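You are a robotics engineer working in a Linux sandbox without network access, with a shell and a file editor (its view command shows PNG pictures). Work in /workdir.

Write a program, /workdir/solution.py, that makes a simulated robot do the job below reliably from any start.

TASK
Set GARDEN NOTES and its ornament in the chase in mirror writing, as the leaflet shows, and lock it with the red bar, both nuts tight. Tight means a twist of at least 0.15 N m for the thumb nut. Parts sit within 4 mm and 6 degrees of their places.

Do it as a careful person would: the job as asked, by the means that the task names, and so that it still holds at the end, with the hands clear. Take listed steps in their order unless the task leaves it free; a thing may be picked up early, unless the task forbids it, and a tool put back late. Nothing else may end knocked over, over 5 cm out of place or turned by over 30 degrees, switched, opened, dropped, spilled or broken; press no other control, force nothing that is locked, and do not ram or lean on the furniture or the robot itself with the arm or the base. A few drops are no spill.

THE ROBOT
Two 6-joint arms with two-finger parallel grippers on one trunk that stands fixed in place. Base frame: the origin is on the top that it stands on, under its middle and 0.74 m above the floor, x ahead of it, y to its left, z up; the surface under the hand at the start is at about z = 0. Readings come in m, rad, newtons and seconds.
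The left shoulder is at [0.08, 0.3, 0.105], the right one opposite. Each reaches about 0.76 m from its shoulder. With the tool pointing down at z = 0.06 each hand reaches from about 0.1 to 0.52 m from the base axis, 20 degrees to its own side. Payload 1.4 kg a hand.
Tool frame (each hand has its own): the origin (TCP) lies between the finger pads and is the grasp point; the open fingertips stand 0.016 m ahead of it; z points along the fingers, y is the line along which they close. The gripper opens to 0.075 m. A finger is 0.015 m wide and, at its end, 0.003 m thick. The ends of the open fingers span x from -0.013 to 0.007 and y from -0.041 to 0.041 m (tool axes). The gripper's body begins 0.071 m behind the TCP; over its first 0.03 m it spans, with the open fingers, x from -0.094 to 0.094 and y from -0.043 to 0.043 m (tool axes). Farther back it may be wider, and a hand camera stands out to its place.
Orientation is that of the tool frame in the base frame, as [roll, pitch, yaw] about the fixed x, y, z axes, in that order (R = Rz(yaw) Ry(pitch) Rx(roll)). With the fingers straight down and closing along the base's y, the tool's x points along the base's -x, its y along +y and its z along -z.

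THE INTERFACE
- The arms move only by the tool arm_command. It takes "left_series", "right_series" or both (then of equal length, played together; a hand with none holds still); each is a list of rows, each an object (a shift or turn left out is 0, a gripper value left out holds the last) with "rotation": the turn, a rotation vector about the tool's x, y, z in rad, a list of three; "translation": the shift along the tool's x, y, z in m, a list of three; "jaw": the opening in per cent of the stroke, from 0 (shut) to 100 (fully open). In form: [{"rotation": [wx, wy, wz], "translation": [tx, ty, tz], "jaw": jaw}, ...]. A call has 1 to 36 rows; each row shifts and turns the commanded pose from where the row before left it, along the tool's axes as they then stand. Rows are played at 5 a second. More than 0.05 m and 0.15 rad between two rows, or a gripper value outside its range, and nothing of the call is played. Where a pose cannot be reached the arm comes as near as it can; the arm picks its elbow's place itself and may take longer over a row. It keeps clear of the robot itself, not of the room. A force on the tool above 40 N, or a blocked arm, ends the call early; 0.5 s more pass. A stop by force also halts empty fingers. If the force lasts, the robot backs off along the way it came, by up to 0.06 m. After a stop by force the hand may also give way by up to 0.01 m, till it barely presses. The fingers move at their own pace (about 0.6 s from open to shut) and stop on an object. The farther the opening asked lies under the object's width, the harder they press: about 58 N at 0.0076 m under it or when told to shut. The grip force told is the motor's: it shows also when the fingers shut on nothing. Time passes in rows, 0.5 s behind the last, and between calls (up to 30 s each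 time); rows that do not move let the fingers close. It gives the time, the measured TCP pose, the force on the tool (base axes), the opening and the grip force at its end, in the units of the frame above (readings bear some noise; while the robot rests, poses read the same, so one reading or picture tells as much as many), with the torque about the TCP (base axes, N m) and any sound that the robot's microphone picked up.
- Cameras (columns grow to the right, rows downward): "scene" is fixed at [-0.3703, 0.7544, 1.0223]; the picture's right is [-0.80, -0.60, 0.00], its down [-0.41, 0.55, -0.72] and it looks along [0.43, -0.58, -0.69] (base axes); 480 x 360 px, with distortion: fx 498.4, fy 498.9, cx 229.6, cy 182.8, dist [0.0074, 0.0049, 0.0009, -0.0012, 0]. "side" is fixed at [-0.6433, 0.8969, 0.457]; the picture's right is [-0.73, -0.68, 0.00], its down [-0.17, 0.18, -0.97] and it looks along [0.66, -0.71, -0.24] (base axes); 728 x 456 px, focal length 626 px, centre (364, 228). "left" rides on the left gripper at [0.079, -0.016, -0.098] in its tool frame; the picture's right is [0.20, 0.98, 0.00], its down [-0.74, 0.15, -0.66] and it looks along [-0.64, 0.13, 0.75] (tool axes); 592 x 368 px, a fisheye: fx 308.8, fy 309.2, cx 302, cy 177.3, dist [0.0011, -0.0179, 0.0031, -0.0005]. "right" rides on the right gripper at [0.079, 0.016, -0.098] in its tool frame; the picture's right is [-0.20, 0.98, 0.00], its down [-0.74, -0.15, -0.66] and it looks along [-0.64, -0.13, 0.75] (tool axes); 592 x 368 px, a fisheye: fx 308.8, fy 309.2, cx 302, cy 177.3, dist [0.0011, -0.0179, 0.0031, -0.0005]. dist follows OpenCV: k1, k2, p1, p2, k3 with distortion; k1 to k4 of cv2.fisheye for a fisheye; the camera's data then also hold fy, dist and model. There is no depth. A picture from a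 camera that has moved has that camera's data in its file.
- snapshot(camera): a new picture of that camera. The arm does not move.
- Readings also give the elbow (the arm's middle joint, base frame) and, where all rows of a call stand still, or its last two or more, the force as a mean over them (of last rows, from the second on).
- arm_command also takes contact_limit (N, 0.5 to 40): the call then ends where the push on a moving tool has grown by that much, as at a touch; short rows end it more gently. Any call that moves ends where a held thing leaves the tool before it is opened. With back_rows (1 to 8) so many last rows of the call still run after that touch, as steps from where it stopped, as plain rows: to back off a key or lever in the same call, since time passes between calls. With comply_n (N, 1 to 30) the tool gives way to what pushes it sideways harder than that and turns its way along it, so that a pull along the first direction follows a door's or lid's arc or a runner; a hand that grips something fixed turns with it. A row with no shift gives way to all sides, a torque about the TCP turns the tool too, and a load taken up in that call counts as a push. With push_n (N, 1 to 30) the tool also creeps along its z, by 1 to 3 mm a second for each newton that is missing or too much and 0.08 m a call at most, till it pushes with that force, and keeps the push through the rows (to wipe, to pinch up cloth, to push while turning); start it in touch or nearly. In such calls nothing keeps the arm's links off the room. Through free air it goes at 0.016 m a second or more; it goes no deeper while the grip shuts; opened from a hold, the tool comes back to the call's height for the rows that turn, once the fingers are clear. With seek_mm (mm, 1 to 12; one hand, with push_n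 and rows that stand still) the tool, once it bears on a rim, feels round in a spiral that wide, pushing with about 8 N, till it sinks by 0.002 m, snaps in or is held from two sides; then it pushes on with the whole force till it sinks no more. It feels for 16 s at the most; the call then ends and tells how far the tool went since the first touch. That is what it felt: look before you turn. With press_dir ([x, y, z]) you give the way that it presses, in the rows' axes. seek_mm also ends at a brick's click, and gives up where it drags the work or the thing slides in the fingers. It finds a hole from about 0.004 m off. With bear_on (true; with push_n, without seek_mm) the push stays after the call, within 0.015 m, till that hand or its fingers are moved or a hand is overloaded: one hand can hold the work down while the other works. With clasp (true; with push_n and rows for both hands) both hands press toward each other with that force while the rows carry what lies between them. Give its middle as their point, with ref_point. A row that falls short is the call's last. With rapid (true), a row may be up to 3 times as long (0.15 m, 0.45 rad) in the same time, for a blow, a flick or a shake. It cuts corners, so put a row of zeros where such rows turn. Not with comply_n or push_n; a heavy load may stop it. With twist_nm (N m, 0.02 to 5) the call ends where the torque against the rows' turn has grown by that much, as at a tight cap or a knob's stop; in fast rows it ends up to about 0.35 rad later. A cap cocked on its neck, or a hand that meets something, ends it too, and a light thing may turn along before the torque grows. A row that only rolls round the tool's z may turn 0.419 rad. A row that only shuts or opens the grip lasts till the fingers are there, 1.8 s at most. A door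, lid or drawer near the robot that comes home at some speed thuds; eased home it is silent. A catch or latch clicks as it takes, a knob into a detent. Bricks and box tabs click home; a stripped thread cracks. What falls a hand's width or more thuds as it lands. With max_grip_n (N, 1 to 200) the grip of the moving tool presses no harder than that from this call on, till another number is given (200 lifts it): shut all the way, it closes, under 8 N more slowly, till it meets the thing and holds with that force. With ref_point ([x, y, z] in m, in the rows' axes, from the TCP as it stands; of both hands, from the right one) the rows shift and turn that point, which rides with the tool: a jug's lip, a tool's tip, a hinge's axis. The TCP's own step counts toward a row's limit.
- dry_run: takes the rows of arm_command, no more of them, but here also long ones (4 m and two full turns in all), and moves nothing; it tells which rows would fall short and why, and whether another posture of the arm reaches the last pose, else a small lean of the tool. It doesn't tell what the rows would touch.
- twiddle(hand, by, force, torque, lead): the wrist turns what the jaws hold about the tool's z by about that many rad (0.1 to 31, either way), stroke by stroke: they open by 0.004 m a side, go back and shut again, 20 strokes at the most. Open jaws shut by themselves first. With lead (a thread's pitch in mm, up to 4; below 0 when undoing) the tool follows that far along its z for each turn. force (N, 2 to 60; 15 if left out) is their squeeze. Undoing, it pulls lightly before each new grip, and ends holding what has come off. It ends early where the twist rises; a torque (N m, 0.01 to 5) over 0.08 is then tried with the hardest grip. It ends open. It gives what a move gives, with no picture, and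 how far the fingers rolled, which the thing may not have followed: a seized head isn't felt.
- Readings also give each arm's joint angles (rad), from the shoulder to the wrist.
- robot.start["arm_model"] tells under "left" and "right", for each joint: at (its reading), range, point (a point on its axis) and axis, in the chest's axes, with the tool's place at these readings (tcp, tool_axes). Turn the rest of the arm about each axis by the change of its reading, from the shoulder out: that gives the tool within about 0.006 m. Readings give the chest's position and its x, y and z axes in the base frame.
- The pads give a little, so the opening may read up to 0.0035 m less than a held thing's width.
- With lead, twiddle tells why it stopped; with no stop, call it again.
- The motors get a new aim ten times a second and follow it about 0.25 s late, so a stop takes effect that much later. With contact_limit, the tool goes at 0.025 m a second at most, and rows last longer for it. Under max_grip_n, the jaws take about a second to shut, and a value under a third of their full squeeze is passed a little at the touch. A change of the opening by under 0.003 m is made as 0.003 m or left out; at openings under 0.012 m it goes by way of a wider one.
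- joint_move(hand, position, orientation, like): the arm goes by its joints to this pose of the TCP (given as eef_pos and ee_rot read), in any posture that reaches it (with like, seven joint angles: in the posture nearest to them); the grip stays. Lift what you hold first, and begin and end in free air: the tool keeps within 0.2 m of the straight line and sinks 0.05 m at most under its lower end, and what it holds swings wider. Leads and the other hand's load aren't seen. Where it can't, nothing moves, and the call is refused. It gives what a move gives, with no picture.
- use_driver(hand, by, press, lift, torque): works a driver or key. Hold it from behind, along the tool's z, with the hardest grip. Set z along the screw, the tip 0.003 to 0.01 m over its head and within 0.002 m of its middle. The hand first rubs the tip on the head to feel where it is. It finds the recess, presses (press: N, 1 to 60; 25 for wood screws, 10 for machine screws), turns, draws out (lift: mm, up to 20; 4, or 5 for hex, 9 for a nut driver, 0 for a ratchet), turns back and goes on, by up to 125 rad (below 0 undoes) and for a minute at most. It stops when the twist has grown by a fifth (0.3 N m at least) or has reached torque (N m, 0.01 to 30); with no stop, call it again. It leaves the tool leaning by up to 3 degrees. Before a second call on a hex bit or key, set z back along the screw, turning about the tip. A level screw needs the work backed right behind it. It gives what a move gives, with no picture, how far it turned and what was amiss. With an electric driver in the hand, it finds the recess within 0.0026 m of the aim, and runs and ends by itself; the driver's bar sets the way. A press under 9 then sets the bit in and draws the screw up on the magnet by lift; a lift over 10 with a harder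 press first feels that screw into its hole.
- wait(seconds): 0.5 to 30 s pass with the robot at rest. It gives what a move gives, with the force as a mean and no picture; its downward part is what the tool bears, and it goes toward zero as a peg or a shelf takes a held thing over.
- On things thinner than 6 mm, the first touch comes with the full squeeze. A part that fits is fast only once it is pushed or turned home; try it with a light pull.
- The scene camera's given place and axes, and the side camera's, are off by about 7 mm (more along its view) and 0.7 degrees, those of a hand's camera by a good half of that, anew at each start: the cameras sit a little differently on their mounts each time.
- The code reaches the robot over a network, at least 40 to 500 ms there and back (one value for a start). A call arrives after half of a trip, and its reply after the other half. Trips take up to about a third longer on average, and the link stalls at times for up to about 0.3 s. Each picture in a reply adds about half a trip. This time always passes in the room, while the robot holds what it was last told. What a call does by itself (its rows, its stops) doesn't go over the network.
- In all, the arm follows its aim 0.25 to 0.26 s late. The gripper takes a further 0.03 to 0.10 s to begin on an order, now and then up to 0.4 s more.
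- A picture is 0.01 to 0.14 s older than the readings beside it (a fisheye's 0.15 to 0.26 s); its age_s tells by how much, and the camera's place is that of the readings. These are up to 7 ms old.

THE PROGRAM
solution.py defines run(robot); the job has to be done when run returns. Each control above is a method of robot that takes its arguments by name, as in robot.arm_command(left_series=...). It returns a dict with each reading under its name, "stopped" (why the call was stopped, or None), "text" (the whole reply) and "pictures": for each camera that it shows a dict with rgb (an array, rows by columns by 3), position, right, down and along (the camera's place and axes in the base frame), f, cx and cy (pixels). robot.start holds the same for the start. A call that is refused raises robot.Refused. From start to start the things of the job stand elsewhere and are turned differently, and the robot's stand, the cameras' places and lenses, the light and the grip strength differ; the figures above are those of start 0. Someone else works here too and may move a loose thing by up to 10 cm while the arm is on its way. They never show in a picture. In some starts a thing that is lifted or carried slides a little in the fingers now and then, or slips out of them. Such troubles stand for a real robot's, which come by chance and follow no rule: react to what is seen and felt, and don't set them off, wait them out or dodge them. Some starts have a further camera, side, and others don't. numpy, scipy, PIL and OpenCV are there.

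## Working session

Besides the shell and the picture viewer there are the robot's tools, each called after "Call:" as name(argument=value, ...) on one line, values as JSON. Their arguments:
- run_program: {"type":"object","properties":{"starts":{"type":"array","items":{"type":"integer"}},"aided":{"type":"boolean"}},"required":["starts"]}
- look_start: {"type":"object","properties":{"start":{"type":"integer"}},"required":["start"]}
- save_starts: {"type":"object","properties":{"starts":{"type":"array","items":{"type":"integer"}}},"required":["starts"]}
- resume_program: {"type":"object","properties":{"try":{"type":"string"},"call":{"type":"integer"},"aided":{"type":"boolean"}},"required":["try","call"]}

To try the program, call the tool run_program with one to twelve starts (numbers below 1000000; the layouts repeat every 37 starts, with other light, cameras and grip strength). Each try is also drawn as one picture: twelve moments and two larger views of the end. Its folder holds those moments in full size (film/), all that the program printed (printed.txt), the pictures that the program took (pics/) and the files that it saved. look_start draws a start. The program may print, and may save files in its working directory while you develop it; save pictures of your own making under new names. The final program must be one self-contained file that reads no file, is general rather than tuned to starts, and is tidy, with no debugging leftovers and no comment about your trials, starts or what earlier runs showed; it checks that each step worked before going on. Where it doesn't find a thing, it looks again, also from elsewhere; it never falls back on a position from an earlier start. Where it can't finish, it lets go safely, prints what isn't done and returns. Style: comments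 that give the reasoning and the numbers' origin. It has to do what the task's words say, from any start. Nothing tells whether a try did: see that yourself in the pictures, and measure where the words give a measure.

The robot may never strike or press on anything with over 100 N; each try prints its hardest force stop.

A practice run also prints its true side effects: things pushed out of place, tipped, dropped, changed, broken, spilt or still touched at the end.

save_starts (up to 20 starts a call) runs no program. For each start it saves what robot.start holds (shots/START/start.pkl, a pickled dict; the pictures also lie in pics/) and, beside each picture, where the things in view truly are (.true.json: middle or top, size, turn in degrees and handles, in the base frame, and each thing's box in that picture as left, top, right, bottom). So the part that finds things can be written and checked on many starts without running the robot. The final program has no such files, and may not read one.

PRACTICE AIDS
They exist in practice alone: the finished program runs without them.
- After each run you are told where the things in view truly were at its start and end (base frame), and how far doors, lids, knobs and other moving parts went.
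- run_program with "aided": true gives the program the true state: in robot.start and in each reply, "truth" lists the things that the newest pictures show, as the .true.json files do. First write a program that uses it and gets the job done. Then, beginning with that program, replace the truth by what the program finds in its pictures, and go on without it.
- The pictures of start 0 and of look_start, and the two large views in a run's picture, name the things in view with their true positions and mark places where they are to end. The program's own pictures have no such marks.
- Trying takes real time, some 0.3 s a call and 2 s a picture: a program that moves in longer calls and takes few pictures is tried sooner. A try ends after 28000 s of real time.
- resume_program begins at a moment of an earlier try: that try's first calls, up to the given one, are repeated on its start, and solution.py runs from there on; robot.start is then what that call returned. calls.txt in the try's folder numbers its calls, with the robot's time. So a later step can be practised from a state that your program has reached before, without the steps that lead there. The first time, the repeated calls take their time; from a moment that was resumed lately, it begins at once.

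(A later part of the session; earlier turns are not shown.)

View /tmp/m1.png

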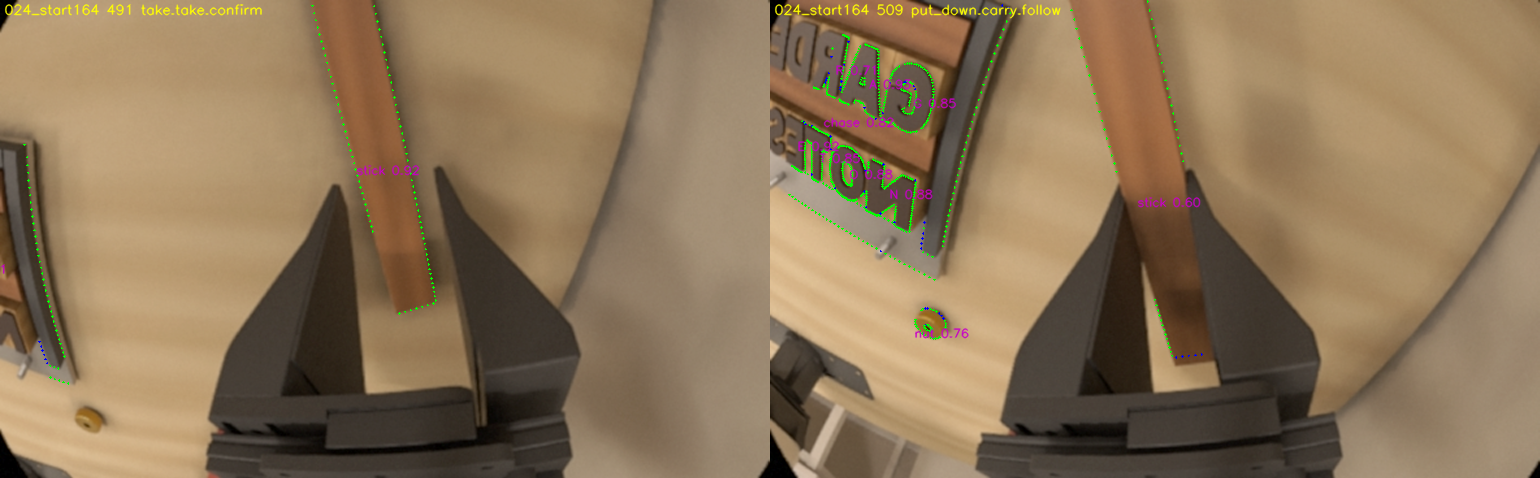

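```bash
cd /workdir; cp -r src keep/src024 2>/dev/null; wc -l src/*.py; ls runs | tail -20; cat dev/build.sh; cat dev/ed.py
```

```text
    82 src/a_head.py
    31 src/b_glyphs.py
   102 src/c_parts.py
   139 src/d_kin.py
   153 src/e_view.py
   212 src/f_world.py
   121 src/g_find.py
   158 src/h_move.py
   209 src/i_look.py
   218 src/j_plan.py
   219 src/k_hand.py
   354 src/l_job.py
  1998 total
022_start129
022_start133
022_start137
022_start142
022_start144
022_start146
023_start0
023_start12
023_start2
023_start5
024_start149
024_start151
024_start152
024_start154
024_start155
024_start158
024_start164
024_start166
024_start170
024_start183
#!/bin/bash
# build.sh -> clean solution.py ; build.sh x [python lines] -> with logging
cd /workdir; cat src/*.py > solution.py
if [ "$1" = x ]; then cat dev/reg.py dev/xlib.py >> solution.py; shift; for l in "$@"; do echo "$l" >> solution.py; done; fi
python3 -m py_compile solution.py && rm -rf __pycache__
def ed(p,*pairs):
    p='/workdir/src/'+p+'.py' if '/' not in p else p;s=open(p).read()
    for a,b in zip(pairs[::2],pairs[1::2]):
        if isinstance(a,tuple):
            i=s.index(a[0]);j=s.index(a[1],i+1);s=s[:i]+b+s[j:]
        else:
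            assert s.count(a)==1,(s.count(a),a);s=s.replace(a,b)
    open(p,'w').write(s)
```

```bash
cd /workdir; cat src/a_head.py src/d_kin.py src/h_move.py
```

```text
"""Set GARDEN NOTES and its leaf in the chase in mirror writing and lock it with the red bar.

The hands lie centimetres and degrees from where they are read, while a row of type has 2 mm of play.
So every hand picture is matched against models of the parts, and one filter learns from it both where
the parts are and how each arm errs. The last millimetre is left to the walls and the neighbours.

Lengths are in m and angles in rad, except in tables marked mm. A pose is a 4 x 4 matrix.
"""
import functools
import itertools
from collections import namedtuple

import cv2
import numpy as np
from scipy.spatial.transform import Rotation

MM = 1e-3
DEG = np.pi / 180
X, Y, Z = range(3)


class Trouble(Exception):
    """A step has not worked."""


# ---------------------------------------------------------------- poses

def shift(x=0.0, y=0.0, z=0.0):
    pose = np.eye(4)
    pose[:3, 3] = x, y, z
    return pose


def turn(axis, angle):
    pose = np.eye(4)
    i, j = (axis + 1) % 3, (axis + 2) % 3
    pose[i, i] = pose[j, j] = np.cos(angle)
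    pose[j, i] = np.sin(angle)
    pose[i, j] = -pose[j, i]
    return pose


def pose_of(step):
    """The pose for a shift and a rotation vector."""
    pose = shift(*step[:3])
    pose[:3, :3] = cv2.Rodrigues(np.array(step[3:], float))[0]
    return pose


def step_of(pose):
    """The shift and the rotation vector of a pose."""
    return np.r_[pose[:3, 3], Rotation.from_matrix(pose[:3, :3]).as_rotvec()]


def inverse(pose):
    back = np.eye(4)
    back[:3, :3] = pose[:3, :3].T
    back[:3, 3] = -pose[:3, 3] @ pose[:3, :3]
    return back


def apply(pose, points):
    return points @ pose[:3, :3].T + pose[:3, 3]


def yaw_of(pose):
    return np.arctan2(pose[1, 0], pose[0, 0])


def level(pose, height):
    """The pose of a part that is let go there and comes to lie flat."""
    return shift(*pose[:2, 3], height) @ turn(Z, yaw_of(pose))


def wrap(angle, period=2 * np.pi):
    return (angle + period / 2) % period - period / 2


def length(vectors):
    return np.linalg.norm(vectors, axis=-1)


# ---------------------------------------------------------------- the arms (from robot.start["arm_model"])

AXES = Z, Y, Y, Y, X, Z
LINKS = [shift(0.02, 0, 0), shift(0, 0, 0.264), shift(-0.06, 0, 0.245), shift(0, 0, 0.074), shift(),
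         shift(0.044, 0, 0.1663)]
# The elbow is kept from stretching out (0.24), where it would hardly move the hand any more.
LOWEST = np.array([-2.58, -1.535, 0.5, -1.535, -1.535, -2.059])
HIGHEST = np.array([2.58, 2.059, 3.054, 1.535, 1.535, 2.059])
DOWN = turn(Y, np.pi)

# A finger as cross-sections (mm, fitted to its outline in the hand pictures): z, x from and to, y from and to,
# with y counted from the pad.
FINGER = np.array([[16, 0.2, 5.3, 0.3, 0.3], [15.6, -4.5, 6.7, 0.2, 2.7], [1.8, -16.7, 6.7, 0.1, 5.1],
                   [-12, -29.3, 6.8, 0.9, 7.5], [-21.7, -38, 7, 1.5, 11.4], [-43.7, -57.6, 7, 2.8, 20.6],
                   [-54, -56.6, 7, 2.4, 24.8]]) * MM
TIP = 0.016
STROKE = 0.075


def chain(joints):
    """The frames of the six joints and of the tool, from the arm's foot."""
    frames = [np.eye(4)]
    for axis, angle, link in zip(AXES, joints, LINKS):
        frames.append(frames[-1] @ turn(axis, angle) @ link)
    return frames


def solve_joints(tool):
    """The joint angles for a tool pose from the arm's foot, elbow up, limits aside."""
    wrist = tool[:3, 3] - tool[:3, :3] @ LINKS[5][:3, 3]
    heading = np.arctan2(wrist[Y], wrist[X])
    m = turn(Z, -heading) @ tool
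    pitch = np.arctan2(m[0, 2], m[2, 2]) % (2 * np.pi)
    out = np.hypot(wrist[X], wrist[Y]) - LINKS[0][X, 3] - LINKS[3][Z, 3] * np.sin(pitch)
    up = wrist[Z] - LINKS[3][Z, 3] * np.cos(pitch)
    upper, fore, crook = LINKS[1][Z, 3], length(LINKS[2][:3, 3]), np.arctan2(-LINKS[2][X, 3], LINKS[2][Z, 3])
    cosine = max(-1, min(1, (out ** 2 + up ** 2 - upper ** 2 - fore ** 2) / (2 * upper * fore)))
    bend = np.arccos(cosine)
    shoulder = np.arctan2(out, up) - np.arctan2(fore * np.sin(bend), upper + fore * cosine)
    return np.array([heading, shoulder, bend + crook, pitch - shoulder - bend - crook,
                     -np.arcsin(np.clip(m[1, 2], -1, 1)), np.arctan2(m[1, 0], m[1, 1])])


def leeway(joints):
    """How far each joint is from its nearer limit."""
    return np.minimum(joints - LOWEST, HIGHEST - joints)


def weight_torques(frames):
    """The torques of the links' weights; rough masses will do, as each joint's give is learnt."""
    points = np.array([frame[:3, 3] for frame in frames])
    middles, masses = (points[1:-1] + points[2:]) / 2, np.array([1.5, 1.0, 0.5, 0.4, 0.75])
    torques = np.zeros(6)
    for j in range(1, 6):
        lever = masses[j - 1:] @ (middles[j - 1:] - points[j])
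        torques[j] = 9.81 * (lever[X] * frames[j][Y, AXES[j]] - lever[Y] * frames[j][X, AXES[j]])
    return torques


def finger_corners(width):
    """Both fingers' cross-sections in the tool frame: finger, section, corner, xyz."""
    z, x0, x1, y0, y1 = FINGER.T
    return np.array([np.stack([np.c_[x, side * (width / 2 + y), z] for x, y in ((x0, y0), (x1, y0), (x1, y1), (x0, y1))], 1)
                     for side in (-1, 1)])


class ArmModel:
    """Where an arm's hand truly is, for what its motors read."""

    # The errors and how large each may be. The task gives 2 to 6 degrees and some millimetres in all. The slack is
    # what the rest can't explain, and holds only near the posture where it was seen. Blur shifts edges (pixels).
    OFFSET, GIVE, FOOT, TOOL, SLACK, BLUR = slice(0, 6), slice(6, 12), slice(12, 18), slice(18, 24), slice(24, 30), 30
    SPREAD = np.r_[[0.02] * 3, [0.04] * 3, [0.005] * 3, [0.02] * 3, [0.01] * 5, 0.001,
                   [0.002] * 3, [0.007] * 3, [0.001] * 3, [0.005] * 3, 0.2]

    def __init__(self, name):
        self.name, self.sign = name, 1 if name == "right" else -1
        self.foot = shift(0.06, -0.3 * self.sign, 0.105)
        self.errors = np.zeros(len(self.SPREAD))
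        # The camera's nominal place and axes, as the task gives them; the fingers' outline corrects them.
        along = np.array([-0.643, -0.133 * self.sign, 0.754])
        right = np.array([-0.203 * self.sign, 0.979, 0])
        self.mount = shift(0.0787, 0.0162 * self.sign, -0.0981)
        self.mount[:3, :3] = Rotation.from_matrix(np.c_[right, np.cross(along, right), along]).as_matrix()
        self.joints, self.width, self.seen_at = np.zeros(6), STROKE, np.zeros(6)

    def read(self, reply):
        angles = reply[self.name + "_joint angles"]
        self.joints = np.array([self.sign * angles[0], angles[1], angles[3], angles[4],
                                self.sign * (angles[5] - np.pi / 2), self.sign * angles[6]])
        self.width = reply[self.name + "_gripper_width"]

    def nudge(self, step):
        self.errors = self.errors + step

    def frames_at(self, joints, errors):
        true = joints + errors[self.OFFSET] + errors[self.GIVE] * weight_torques(chain(joints))
        return self.foot @ pose_of(errors[self.FOOT]) @ np.array(chain(true))

    def tool_at(self, joints, errors=None):
        e = self.errors if errors is None else errors
        return self.frames_at(joints, e)[-1] @ pose_of(e[self.TOOL] + e[self.SLACK])

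    def joints_for(self, tool):
        """What the motors must read for a true tool pose."""
        e = self.errors
        true = solve_joints(inverse(self.foot @ pose_of(e[self.FOOT])) @ tool @ inverse(pose_of(e[self.TOOL] + e[self.SLACK])))
        joints = true - e[self.OFFSET]
        return joints - e[self.GIVE] * weight_torques(chain(joints))

    @property
    def pose(self):
        return self.tool_at(self.joints)

    def sensitivity(self):
        """How the tool moves, in its own frame, with each error."""
        back = inverse(self.pose)
        return np.array([step_of(back @ self.tool_at(self.joints, self.errors + 1e-5 * e)) * 1e5
                         for e in np.eye(len(self.errors))]).T

    def own_gap(self, joints, points):
        """How far points keep from where the robot won't let its hand go: round the foot's plate, the column and
        the upper arm. The sizes are fitted to the answers of dry_run, within 8 mm."""
        foot, shoulder, elbow = self.frames_at(joints, self.errors)[:3, :3, 3]
        plate = length(np.maximum(np.abs(points - foot * [1, 1, 0]) - [0.008, 0.076, 0.044], 0)) - 0.033
        column = length(points[:, None] - np.linspace(foot * [1, 1, 0.2], shoulder, 5)) - 0.042
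        return min(plate.min(), column.min(), length(points[:, None] - np.linspace(shoulder, elbow, 14)).min() - 0.03)

    def balls(self, joints):
        """The arm as balls (x, y, z, radius): 6 each for foot, upper arm and forearm, 2 for the wrist, then the hand."""
        frames = self.frames_at(joints, self.errors)
        foot, shoulder, elbow, crook, wrist = frames[:5, :3, 3]
        links = np.linspace([foot * [1, 1, 0.2], shoulder, elbow], [shoulder, elbow, crook], 6, axis=1).reshape(-1, 3)
        hand = np.array([(-44, 0, -115, 45), (-60, 0, -85, 45), (0, 0, -85, 45), (50, 0, -95, 40),
                         (85, 16 * self.sign, -110, 30), (-25, 30, -50, 35), (-25, -30, -50, 35), (-5, 0, -15, 30)]) * MM
        return np.c_[np.vstack([links, wrist, wrist - 0.06 * frames[4, :3, X], apply(frames[-1], hand[:, :3])]),
                     np.r_[[0.05] * 12, np.linspace(0.062, 0.038, 6), 0.036, 0.039, hand[:, 3]]]


# ---------------------------------------------------------------- moving

# How far each joint rests from its aim through friction, as its readings show.
DEAD_BAND = np.array([2.5, 6, 5, 9.5, 6.5, 10]) * 1e-3


def line(start, end, pace):
    """Poses from start to end in steps of at most pace, and of 3.5 rad for each metre of it."""
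    step = step_of(inverse(start) @ end)
    count = int(max(length(step[:3]), length(step[3:]) / 3.5) / pace) + 1
    return [start @ pose_of(step * (i + 1) / count) for i in range(count)]


def raised(pose, height):
    return shift(z=height) @ pose


class Arm(ArmModel):
    """Moves a hand to true poses."""

    def __init__(self, name, robot):
        super().__init__(name)
        self.robot, self.reply, self.held, self.grip = robot, robot.start, None, None
        self.read(robot.start)
        self.aim, self.trim = self.motor_pose(self.joints), np.zeros(6)
        self.other, self.idled, self.casts = None, True, []

    def motor_pose(self, joints):
        return self.foot @ chain(joints)[-1]

    def take_in(self, reply):
        """While one hand is commanded, the other's commanded pose sinks to its measured one."""
        self.reply, self.other.idled = reply, True
        self.read(reply)
        self.other.read(reply)

    def reset_aim(self):
        """Rows count from the commanded pose, which a stop, falling short or idling leave unknown; so set it anew."""
        self.aim, self.idled = self.motor_pose(self.joints), False
        try:
            self.take_in(self.robot.joint_move(
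                hand=self.name, position=self.aim[:3, 3].tolist(), like=list(self.reply[self.name + "_joint angles"]),
                orientation=Rotation.from_matrix(self.aim[:3, :3]).as_euler("xyz").tolist()))
        except self.robot.Refused as refusal:
            print("The aim could not be set anew:", refusal)

    def play(self, aims=(), jaw=None, rest=0, **options):
        """Send the motors through these poses, one to a row. True if they stopped early, as the options ask."""
        aims = list(aims)
        aims += [aims[-1] if aims else self.aim] * rest
        for first in range(0, len(aims), 36):
            rows = []
            for aim in aims[first:first + 36]:
                step = step_of(inverse(self.aim) @ aim)
                rows.append({"translation": step[:3].tolist(), "rotation": step[3:].tolist()})
                self.aim = aim
            if jaw is not None:
                rows[0]["jaw"] = float(np.clip(jaw / STROKE * 100, 0, 100))
            try:
                self.take_in(self.robot.arm_command(**{self.name + "_series": rows}, **options))
            except self.robot.Refused as refusal:
                self.idled = True
                raise Trouble(str(refusal)) from None
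            stopped = self.reply["stopped"]
            if stopped or "push_n" in options or "out of reach" in self.reply["text"]:
                self.reset_aim()
            if self.held and not self.holds(self.grip):
                raise Trouble(f"the {self.held.kind} has slipped")
            if stopped and not options:
                raise Trouble(stopped)
            if stopped:
                return True
        return False

    def holds(self, grip):
        """The pads give by up to 3.5 mm."""
        return -0.004 < self.width - grip.span < 0.002

    def aims_for(self, postures, pace):
        if self.idled:
            self.reset_aim()
        aims = [self.aim]
        for joints in postures:
            aims += line(aims[-1], self.motor_pose(joints + self.trim), pace)
        return aims[1:]

    def reach(self, tool):
        joints = self.joints_for(tool)
        if leeway(joints).min() < -0.01:
            raise Trouble(f"the {self.name} hand can't reach there")
        return joints

    def glide(self, *tools, pace=0.02, **options):
        """Go straight from one true pose to the next."""
        return self.play(self.aims_for(map(self.reach, tools), pace), **options)

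    def shake(self, tool, strength=1.8):
        """Go there and shake the joints ever less, so that friction leaves them near their aims."""
        joints = self.reach(tool)
        shakes = [joints + DEAD_BAND * size * (-1) ** i for i, size in enumerate(np.linspace(strength, 0.8, 6))]
        self.play(self.aims_for([joints, *shakes, joints], 0.02))

    def settle(self, tool, within=0.0015, tries=4):
        """In free air: the joints stick about 1 mm off at random, so shake again till the hand is near enough."""
        for _ in range(tries):
            self.shake(tool)
            error = length((self.pose - tool)[:3, 3] * [1, 1, 0.7])
            if error < 0.006:
                self.trim = 0.9 * self.trim + 0.3 * (self.reach(tool) - self.joints)
            else:
                self.reset_aim()
            if error < within:
                return
        if error > 0.005:
            raise Trouble(f"the {self.name} hand stays {error / MM:.0f} mm short")

    def lower(self, tool, within=0.0025):
        """Go down gently, each joint aimed ahead by what friction holds it back.

        Friction alone can stop the move once; what stops it twice is in the way."""
        for limit in (7, 10):
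            joints = self.reach(tool)
            ahead = np.clip((joints - self.joints) / 2, -DEAD_BAND, DEAD_BAND)
            stopped = self.play(self.aims_for([self.joints + ahead, joints + ahead], 0.005), contact_limit=limit)
            if not stopped or (self.pose - tool)[Z, 3] < within:
                return
        raise Trouble(f"something is in the way, {(self.pose - tool)[Z, 3] / MM:.0f} mm too high")

    def rise(self, height):
        """Go straight up, as far as the joints allow."""
        joints = np.clip(self.joints_for(raised(self.pose, height)), LOWEST, HIGHEST)
        self.play(self.aims_for([joints], 0.012), rest=1)

    def arc(self, tool, dip, bow, begin, end):
        """Postures on a way round the arm's foot to this pose, with what the hand holds kept level.

        The way is drawn in by dip and bowed to the left by bow. The hand turns between the shares begin and end."""
        ends = []
        for pose in (self.pose, tool):
            x, y, z = pose[:3, 3] - self.foot[:3, 3]
            heading, yaw = np.arctan2(y, x), np.arctan2(-pose[0, 1], pose[1, 1])
            lean = step_of(turn(Z, -yaw) @ pose @ DOWN)[3:]
            ends.append(np.r_[np.hypot(x, y), heading, z, wrap(yaw - heading), lean])
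        change = np.abs(ends[1] - ends[0])
        way = change[0] + 2 * abs(dip) + 0.3 * change[1] + 2 * bow
        count = int(max(way, change[2], (change[1] + length(change[3:]) / (end - begin)) / 3.5) / 0.035) + 3
        postures = []
        for share in np.linspace(0, 1, count + 1)[1:]:
            radius, heading, z = (ends[0] + (ends[1] - ends[0]) * share)[:3]
            roll, *lean = (ends[0] + (ends[1] - ends[0]) * np.interp(share, (begin, end), (0, 1)))[3:]
            bulge = min(1, 3.5 * share, 3.5 - 3.5 * share)
            radius -= min(dip * bulge, max(0, radius - 0.2))
            heading += bow * bulge / radius
            pose = self.foot @ turn(Z, heading) @ shift(radius, 0, z) @ turn(Z, roll) @ pose_of([0, 0, 0, *lean]) @ DOWN
            postures.append(np.clip(self.joints_for(pose), LOWEST + 0.02, HIGHEST - 0.02))
        return postures
```

```bash
cd /workdir; cat src/j_plan.py
```

```text
# ---------------------------------------------------------------- planning

# Parts are carried with their feet this high, which clears the type in the chase (31 mm).
CARRY = 0.045
# The jaws open by this much more than a part's width.
OPENING = 0.012
# In the points that risks are counted in below: what setting a part down and taking it anew costs, and what is too much.
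REGRASP = 3
TOO_RISKY = 35
# How high the fingertips stay over a part's foot (mm): over the sticks for a block, on the knurled head for a nut.
TIP_HEIGHT = dict.fromkeys(WIDTH, 14) | dict(stick=5, bar=3, nut=6)
# The ways to try round an arm's foot, each with its points: drawn in or out, bowed off the wall, turning early or late.
WAYS = sorted((6 * abs(dip) + 6 * bow + 1 - end + begin, dip, bow, begin, end) for dip in (0, 0.05, 0.1, 0.16, -0.06)
              for bow in (0, 0.07) for begin, end in ((0, 1), (0, 0.65), (0.35, 1), (0.25, 0.75)))
# The camera post at the base's origin, as balls.
POST = np.array([(0, 0, z, 0.05 if z < 0.1 else 0.03) for z in np.arange(0, 0.5, 0.03)])

Grip = namedtuple("Grip", "pose span quarter tilt slide lean")
Move = namedtuple("Move", "cost arm thing symmetry grip spot")


def grip_on(kind, quarter, tilt, slide, lean):
    """The tool's pose on a part: turned by so many quarters, tilted about the closing line, slid off the middle.

    With a lean to the side, the jaws rock the part up on an edge. The upper finger must still meet it, so they go lower."""
    # Tilted, a corner of the fingertip (7 mm from its middle) comes lowest.
    height = (TIP_HEIGHT[kind] * (0.6 if lean else 1) + 7 * abs(np.sin(tilt))) * MM
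    pose = turn(Z, quarter * np.pi / 2) @ shift(slide, 0, height) @ turn(Y, tilt) @ DOWN @ shift(z=-TIP)
    return Grip(pose, 2 * SHAPES[kind][0].high[X if quarter % 2 else Y], quarter, tilt, slide, lean)


@functools.cache
def grips_on(kind, leans=(0,)):
    quarters = range(4) if kind in WIDTH else [0] if kind == "nut" else [0, 2]
    return [grip_on(kind, quarter, tilt * DEG, slide, lean * DEG) for quarter in quarters for lean in leans
            for tilt in (*range(-32, 33, 8), 36, 40) for slide in ((0, -0.05, 0.05) if kind in LONG else [0])]


def awkwardness(grip):
    return (grip.tilt / (20 * DEG)) ** 2 + 0.5 * (grip.quarter % 2) + 2 * bool(grip.slide) + 4 * bool(grip.lean)


def symmetries(kind):
    return [turn(Z, angle) for angle in np.arange(0, 6.2, max(PERIOD[kind], 30 * DEG))]


@functools.cache
def finger_points(opening):
    """Points on the outer faces of the fingers' lower 38 mm."""
    sections = finger_corners(opening)[:, 1:5, 2:]
    edges = np.concatenate([np.linspace(sections[:, i], sections[:, i + 1], 4)[:-1] for i in range(3)])
    return np.linspace(edges[:, :, 0], edges[:, :, 1], 6).reshape(-1, 3)


@functools.cache
def body_points(opening, sign):
    """Points on the rest of the hand (mm), as the side camera shows it: the fingers' roots, the rail and the camera."""
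    half = opening / MM / 2
    slabs = [((-58, 7), 0, half + 21, [-44]), ((-88, -40, 7), 0, half + 26, [-62]),
             ((-94, -59, -24, 12), 0, 43, [-71, -101]), ((68, 105), 16 * sign, 14, [-92, -124])]
    return np.array([(x, middle + y, z) for xs, middle, wide, zs in slabs
                     for x in xs for y in np.linspace(-wide, wide, 5) for z in zs]) * MM


def outline_points(kind):
    corners = footprint(kind)
    return np.linspace(corners, np.roll(corners, 1, 0), 4 if length(corners[0]) < 0.04 else 12).reshape(-1, 3)


def gap(balls, others):
    return (length(balls[:, None, :3] - others[:, :3]) - balls[:, None, 3] - others[:, 3]).min()


def posture(heading, shoulder, side, lean):
    """The hand high over the table, turned to a side (1, -1 or 0). Its camera looks outward, or with a lean down."""
    return np.array([heading, shoulder, 1.63 - shoulder, 1.5, -side * lean, side * 90 * DEG])


PARKED = np.array([0, -0.6, 2.05, 1.5, 0, 0])


class Room:
    """What a hand has to keep clear of, as the scene now stands, and the ways to move a part through it."""

    def __init__(self, scene, moving=None):
        self.scene, self.wall = scene, scene.wall()
        boxes = [(thing.pose, prism.low, prism.high) for thing in scene.things for prism in SHAPES[thing.kind]
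                 if thing is not moving and thing.parent not in scene.arms and prism.material != HOLE]
        boxes += [(raised(arm.foot, -0.105), [-0.04, -0.1, 0], [0.04, 0.1, 0.008]) for arm in scene.arms]
        self.backs = np.array([inverse(pose) for pose, _, _ in boxes])
        self.low, self.high = (np.array([box[i] for box in boxes])[:, None] for i in (1, 2))
        # The leaflet and other things stand round the parts. No picture tells how tall they are, so the
        # hand keeps over the area that the parts were spread on, or near the robot, as far as it can.
        self.area = cv2.morphologyEx(np.pad(scene.used, 30), cv2.MORPH_CLOSE, disc(0.14))[30:-30, 30:-30]
        home = (GRID[..., X] < 0.2) & (np.abs(GRID[..., Y]) < 0.4)
        self.outside = cv2.distanceTransform(np.uint8((self.area == 0) & ~home), cv2.DIST_L2, 5) * CELL
        self.parked = {arm: np.vstack([POST] + [a.balls(PARKED) for a in scene.arms if a is not arm]) for arm in scene.arms}

    def clearance(self, points):
        local = points @ self.backs[:, :3, :3].transpose(0, 2, 1) + self.backs[:, None, :3, 3]
        return np.maximum(self.low - local, local - self.high).max(2).min()

    def straying(self, points):
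        """How far points go beyond the parts' area. The higher they are, the farther they may, as the leaflet leans
        back; high up, the room over the arms' start is free as well."""
        aloft = (points[:, Z] > 0.15) & (points[:, X] < 0.45) & (np.abs(points[:, Y]) < 0.42)
        beyond = on_map(self.outside, points, 1).ravel() - 0.3 * np.clip(points[:, Z] - 0.04, 0, 0.12)
        return (beyond * ~aloft).max()

    def risk(self, arm, joints, opening, points, margin=0.014):
        """Points for a posture: for the hand's body or the given points nearing parts or straying, for anything
        coming within margin of the wall, and for nearing the robot."""
        tool, balls = arm.tool_at(joints), arm.balls(joints)
        body, points = apply(tool, body_points(round(opening, 3), arm.sign)), apply(tool, points)
        # The body is 0.13 m from the fingertips, where 3 degrees make 7 mm.
        to_parts = min(self.clearance(body) - 0.007, self.clearance(points))
        points = np.vstack([body, points])
        to_wall = min(points[:, Y].min(), (balls[6:20, Y] - balls[6:20, 3]).min()) - self.wall
        lacks = np.array([(0.005 - to_parts) / 0.002, (self.straying(points) - 0.02) / 0.025, 3.5 * (1 - to_wall / margin),
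                          (0.014 - arm.own_gap(joints, points)) / 0.004, (0.02 - gap(balls[6:], self.parked[arm])) / 0.015])
        return np.sum(np.maximum(0, lacks) ** 2)

    def cost(self, arm, tool, opening, fingers=True, rise=CARRY):
        """Points for working at a pose and rising from it."""
        joints = arm.joints_for(tool)
        if leeway(joints).min() < 0.04:
            return np.inf
        # Up there the pose need not be exact.
        spare = np.minimum(leeway(joints), leeway(arm.joints_for(raised(tool, rise))) + 0.05)
        if spare.min() < 0.04:
            return np.inf
        strain = (max(0, 0.2 - spare.min()) / 0.12) ** 2 + (max(0, 0.6 - spare[2]) / 0.25) ** 2
        return strain + self.risk(arm, joints, opening, finger_points(round(opening, 3)) if fingers else [(0, 0, -0.07)])

    def way(self, arm, tool):
        """The postures of the safest arc to a pose. On the move the hand strays from its way, so it keeps a wider margin."""
        points = finger_points(round(arm.width, 3))[:24]
        if arm.held:
            points = np.vstack([points, apply(arm.held.local, outline_points(arm.held.kind))])
        least, best = np.inf, None
        for cost, *shape in WAYS:
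            if cost < least:
                postures = arm.arc(tool, *shape)
                for joints in postures[:-1]:
                    cost += 0.3 * self.risk(arm, joints, arm.width, points, 0.03) if cost < least else 0
                if cost < least:
                    least, best = cost, postures
        return best

    def taking(self, arm, kind, pose, grip):
        """The least cost of this grip on a part, and the part's turn that goes with it: a symmetry and the lean."""
        edge = turn(Z, grip.quarter * np.pi / 2) @ shift(y=-np.sign(grip.lean) * grip.span / 2)
        turns = [same @ edge @ turn(X, grip.lean) @ inverse(edge) for same in symmetries(kind)]
        costs = [self.cost(arm, pose @ turned @ grip.pose, grip.span + OPENING) for turned in turns]
        return min(costs) + awkwardness(grip), turns[np.argmin(costs)]

    def spots(self, kind, start, end):
        """Free places on the table for a part, each with the detour by it, the shortest first."""
        free = (self.area > 0) & (cv2.erode(self.scene.bare, disc(0.02)) >= 0) & (length(GRID[..., :2]) > 0.11)
        places = GRID[::2, ::2][free[::2, ::2]]
        detours = length(places - start[:3, 3]) + length(places - end[:3, 3])
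        outline, free = outline_points(kind), np.float32(free)
        for index in np.argsort(detours):
            for angle in np.arange(0, 6.2 if kind != "nut" else 0.1, 30 * DEG):
                spot = shift(*places[index]) @ turn(Z, angle)
                points = apply(spot, outline) + [0, 0, 0.004]
                if self.clearance(points) > 0.018 and on_map(free, points).min() > 0.5 and np.abs(spot - start).max() > 0.02:
                    yield spot, 3 * detours[index]

    def setting_down(self, arm, spot, grip):
        return self.cost(arm, spot @ grip.pose, grip.span + OPENING)

    def next_move(self, thing, finals, goal, banned):
        """The best move of a part: to its goal, or first to a spot where it lies better or the other hand gets it.

        finals: (cost, arm, grip) for each way of setting it in at the goal."""
        takes = {}
        for leans in (0,), (-13, 13):
            if all(move.cost > 4 for move in takes.values()):
                for arm, grip in itertools.product(self.scene.arms, grips_on(thing.kind, leans)):
                    cost, turned = self.taking(arm, thing.kind, thing.pose, grip)
                    key = arm, *grip[2:]
                    takes[key] = Move(cost + sum(dread(key, failed) for failed in banned), arm, thing, turned, grip, None)
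        moves = [move._replace(cost=move.cost + cost) for cost, arm, grip in finals for move in [takes[arm, *grip[2:]]]]
        best = min(moves, key=lambda move: move.cost, default=Move(np.inf, *[None] * 5))
        firsts = few_best(takes.values(), lambda move: (move.cost, move.arm, move.grip))
        lasts = few_best(finals, lambda final: (final[0] + awkwardness(final[2]), *final[1:]))
        if not firsts or not lasts:
            return best
        least = REGRASP + firsts[0].cost + min(cost for cost, _, _ in lasts) - 3 * length((thing.pose - goal)[:3, 3])
        for spot, detour in self.spots(thing.kind, thing.pose, goal):
            if least + detour + 0.5 > best.cost:
                break
            first = min((move._replace(cost=move.cost + self.setting_down(move.arm, spot, move.grip), spot=spot)
                         for move in firsts), key=lambda move: move.cost)
            total = first.cost + REGRASP + detour - 3 * length((thing.pose - goal)[:3, 3])
            if total < best.cost:
                total += min(cost + self.taking(arm, thing.kind, spot, grip)[0] for cost, arm, grip in lasts)
            if total < best.cost:
                best = first._replace(cost=total)
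        return best


def dread(way, failed):
    """Points for a way of taking (arm, quarter, tilt, slide, lean) that is like one which has failed."""
    return 0.7 * (way[0] is failed[0]) + 1.2 * (way[:2] == failed[:2]) + 1.5 * (way == failed)


def few_best(entries, describe):
    """The cheapest entry for each arm and way round, upright or tilted, if it is within 3 points of the best."""
    chosen, entries = {}, sorted(entries, key=lambda entry: describe(entry)[0])
    for entry in entries:
        cost, arm, grip = describe(entry)
        if cost < describe(entries[0])[0] + 3:
            chosen.setdefault((arm, grip.quarter, np.sign(grip.tilt)), entry)
    return list(chosen.values())[:6]
```

```bash
cd /workdir; cat src/k_hand.py
```

```text
# ---------------------------------------------------------------- handling

class Handler:
    """Finds parts, takes them up and puts them down, with one hand at a time."""

    def __init__(self, robot):
        self.scene = Scene(robot)
        self.banned, self.lenses = [], {}

    @property
    def chase(self):
        for chase in self.scene.of_kind("chase"):
            return chase
        raise Trouble("the chase is not to be found")

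    def park(self, arm):
        if np.abs(arm.joints - PARKED).max() > 0.1:
            arm.play(arm.aims_for(Room(self.scene).way(arm, arm.tool_at(PARKED)), 0.04))

    def travel(self, arm, tool, jaw=None):
        """Two still rows end the way, because a picture is up to 0.26 s older than the readings."""
        for other in self.scene.arms:
            if other is not arm:
                self.park(other)
        arm.play(arm.aims_for(Room(self.scene).way(arm, tool), 0.04), jaw=jaw, rest=2)

    def prepare(self):
        """Find each camera's place on its hand from two pictures, and shut the jaws, which then hide less."""
        for arm in self.scene.arms:
            # The fingers may start just over something, or on either side of it.
            arm.rise(0.2 - arm.pose[Z, 3])
            self.park(arm)
            arm.play(jaw=STROKE, rest=2)
            lens = self.lenses[arm] = self.scene.snapshot(arm)
            fit_mount(arm, [View(self.scene.robot.start["pictures"][arm.name]), lens])
            arm.play(jaw=0, rest=1)
            lens.hide_robot(arm)
            self.scene.mind(arm.foot[:3, 3], 0.58, np.clip(4 * GRID[..., X], 0, 0.4) + 0.1 * (GRID[..., X] > 0))

    def missing(self, kinds):
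        for thing in self.scene.things:
            if thing.sure and thing.kind in kinds and thing not in self.scene.fixed:
                kinds = kinds[:kinds.index(thing.kind)] + kinds[kinds.index(thing.kind) + 1:]
        return kinds

    def glance(self, interest, postures):
        """Look from the safe posture that shows most of what is of interest, and strike it off the list."""
        scene, room = self.scene, Room(self.scene)

        def worth(entry):
            arm, joints = entry
            # The wall's place is still rough in the first pictures.
            risk = room.risk(arm, joints, 0, [(0, 0, TIP)], 0.05)
            shown = well_within(self.lenses[arm].shows(GRID[::2, ::2], arm.tool_at(joints) @ arm.mount)[1], 2 * CELL)
            effort = 4 + np.abs(joints - arm.joints).max()
            return (risk < 3) * np.exp(-risk) * (1e-6 + interest[shown].sum()) / effort

        arm, joints = postures.pop(np.argmax([worth(entry) for entry in postures]))
        try:
            self.travel(arm, arm.tool_at(joints), jaw=0)
        except Trouble as trouble:
            if any(arm.held for arm in scene.arms):
                raise
            return print("On the way to a look:", trouble)
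        view = scene.look(arm, SHAPES, reaches=(10, 6, 4, 2))
        # What the arms have hidden is less worth another look, too.
        scene.interest[well_within(self.lenses[arm].shows(GRID, view.camera)[1])] *= 0.3

    def lookouts(self):
        leans = [(side, lean * DEG) for side in (-1, 1) for lean in (0, 25)] + [(0, 0)]
        return [(arm, posture(arm.sign * heading * DEG, shoulder, *lean)) for arm in self.scene.arms
                for heading in range(-75, 76, 15) for shoulder in (-0.33, 0.05, 0.24) for lean in leans]

    def survey(self, kinds, looks=25):
        """Look round till a part is known for each of these kinds."""
        scene, grid, postures = self.scene, GRID[::2, ::2], self.lookouts()
        for _ in range(looks):
            missing = set(self.missing(kinds))
            if not missing:
                break
            # The parts lie together, so what is missing is likely near what is found, where there is room for it.
            apart = np.min([length(grid - thing.pose[:3, 3]) for thing in scene.things] or [1], 0)
            interest = scene.interest[:, ::2, ::2] * (0.1 + np.exp(-(apart / 0.2) ** 2)) * (grid[..., Y] > scene.wall() - 0.1)
            interest[0] *= bool(missing - LONG)
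            interest[1] *= 5.0 ** -np.sign(cv2.erode(scene.bare, disc(0.02))[::2, ::2])
            interest[1] *= apart > min([SHAPES[kind][0].high[Y] + 0.02 for kind in missing & LONG], default=9)
            for thing in scene.things:
                if not thing.sure:
                    interest[0] += 3 * (length(grid - thing.pose[:3, 3]) < 0.03)
            self.glance(interest, postures)

    def sound_wall(self):
        """Look along the right edge of what is known, till the wall is seen or too far off to matter."""
        grid, postures = GRID[::2, ::2], self.lookouts()
        for _ in range(5):
            if not self.scene.wall_feet() and self.scene.wall() > self.scene.rightmost() - 0.15:
                beyond = (np.abs(grid[..., Y] - self.scene.wall() + 0.08) < 0.06) & (np.abs(grid[..., X] - 0.28) < 0.2)
                self.glance(np.array([beyond, 0 * beyond], float), postures)

    def review(self, thing):
        """Where the last picture leaves a part in doubt, look from elsewhere. True if it is confirmed."""
        near, postures = length(GRID[::2, ::2] - thing.pose[:3, 3]) < 0.04, self.lookouts()
        for _ in range(3):
            if thing in self.scene.things and not thing.confirmed:
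                self.scene.loosen(thing, sliding(0.003, 0.03))
                self.glance(np.array([near, near], float), postures)
        if thing in self.scene.things and not thing.confirmed:
            self.scene.lose(thing, astray=True)
        return thing in self.scene.things

    def find(self, kind):
        self.survey([kind])
        if self.missing([kind]):
            raise Trouble(f"no {kind} is to be found")
        return [thing for thing in self.scene.loose() if thing.kind == kind and thing.sure]

    def confirm(self, arm, thing):
        """Look at a part that the hand is about to take."""
        view = self.scene.look(arm)
        if thing in self.scene.things and not thing.confirmed:
            self.scene.lose(thing)
            self.scene.absorb(arm, view, sight(view, [thing.kind]), (6, 4, 2))
        if thing not in self.scene.things:
            self.banned.clear()
            raise Trouble(f"the {thing.kind} is not where it was")
        if thing.kind == "S":
            # Its bows differ by only 1.2 mm, which shows from nearby alone.
            upright, flipped = (try_out(view, "S", thing.pose @ turn(Z, angle))[0] for angle in (0, np.pi))
            if flipped > upright + 0.03:
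                thing.local = thing.local @ turn(Z, np.pi)
                self.scene.put(thing, thing.parent, thing.local, lying(0.002, 0.05))
                self.banned.clear()
                raise Trouble("the S lies the other way round")

    def take(self, move):
        arm, thing, grip = move.arm, move.thing, move.grip

        def grasp():
            return thing.pose @ move.symmetry @ grip.pose

        # The grip counts as failed till the part is safely put somewhere.
        self.banned.append((arm, *grip[2:]))
        # The last look is from 35 mm over the table, where the fingertips still clear every part.
        over = 0.035 - TIP_HEIGHT[thing.kind] * MM + (thing.parent is not None) * FLOOR * MM
        self.travel(arm, raised(grasp(), CARRY - 0.005), jaw=grip.span + OPENING)
        for _ in range(4):
            arm.shake(raised(grasp(), over))
            self.confirm(arm, thing)
            if length((arm.pose - raised(grasp(), over))[:3, 3]) < 0.004:
                break
        if length((arm.pose - grasp())[:2, 3]) > 0.002:
            arm.settle(raised(grasp(), over), 0.002)
        arm.lower(grasp())
        arm.settle(grasp(), 0.0013)
        arm.play(jaw=0, rest=2)
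        if not arm.holds(grip):
            arm.play(jaw=grip.span + OPENING, rest=2)
            self.scene.loosen(thing, lying(0.005, 0.2))
            raise Trouble(f"the jaws missed the {thing.kind}")
        # The jaws centre and square the part; along their faces it stays as it lay.
        off = step_of(grip.pose @ inverse(arm.pose) @ thing.pose @ move.symmetry)
        local = inverse(grip.pose) @ pose_of(off)
        local = pose_of(step_of(local @ grip.pose) * [1, 0, 1, 0, 1, 0]) @ inverse(grip.pose)
        self.scene.put(thing, arm, local, [0.0007] * 3 + [0.012] * 3)
        arm.held, arm.grip = thing, grip
        arm.rise(CARRY)

    def follow(self, arm):
        """Look at the held part and at where it goes. It may have slid in the fingers since the last look."""
        scene, thing = self.scene, arm.held
        before = thing.support
        scene.look(arm)
        if thing.support < max(0.55, before - 0.12):
            along, about = np.abs(thing.local[Y, :3]) < 0.7, np.abs(thing.local[Y, :3]) > 0.7
            scene.loosen(thing, np.r_[0.005 * along, 0.15 * about])
            scene.update(arm, scene.views[arm], (24, 16, 10, 6, 4, 2))

    def carry(self, arm, goal):
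        """A long part that has tipped in the fingers must be seen before it comes lower."""
        self.travel(arm, goal @ inverse(arm.held.local))
        if arm.held.kind in ("stick", "bar"):
            self.follow(arm)

    def release(self, arm, parent, opening=OPENING):
        """Let go, rise and look. The part drops to the table or to the chase's floor."""
        thing, arm.held = arm.held, None
        arm.play(jaw=arm.grip.span + opening, rest=2)
        local = level(inverse(parent.pose) @ thing.pose, FLOOR * MM) if parent else level(thing.pose, 0)
        self.scene.put(thing, parent, local, lying(0.002, 0.03))
        arm.rise(CARRY - 0.01)
        self.scene.look(arm)

    def put_down(self, arm, spot):
        self.carry(arm, raised(spot, CARRY))
        # No part is thinner than 10 mm, so a touch within 8 mm is the table's.
        arm.lower(raised(spot, -0.001) @ inverse(arm.held.local), 0.008)
        self.release(arm, None)

    def free_hand(self, arm):
        """After a trouble: be clear of the parts, with nothing in the hand."""
        thing = arm.held
        if thing and not arm.holds(arm.grip):
            arm.held = None
            self.scene.lose(thing, astray=True)
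            self.banned.clear()
        low = arm.pose[Z, 3] < CARRY + 0.025
        if (thing or low) and not arm.held and arm.reply[arm.name + "_grasp_force"] > 3:
            arm.play(jaw=arm.width + 0.008, rest=2)
        if low:
            arm.rise(CARRY + 0.03 - arm.pose[Z, 3])
        if arm.held:
            room = Room(self.scene)
            spots = itertools.islice(room.spots(thing.kind, thing.pose, thing.pose), 300)
            costs = [(room.setting_down(arm, spot, arm.grip) + detour, spot) for spot, detour in spots]
            if not costs:
                raise Trouble(f"there is no room to put the {thing.kind} down")
            self.put_down(arm, min(costs, key=lambda entry: entry[0])[1])
```

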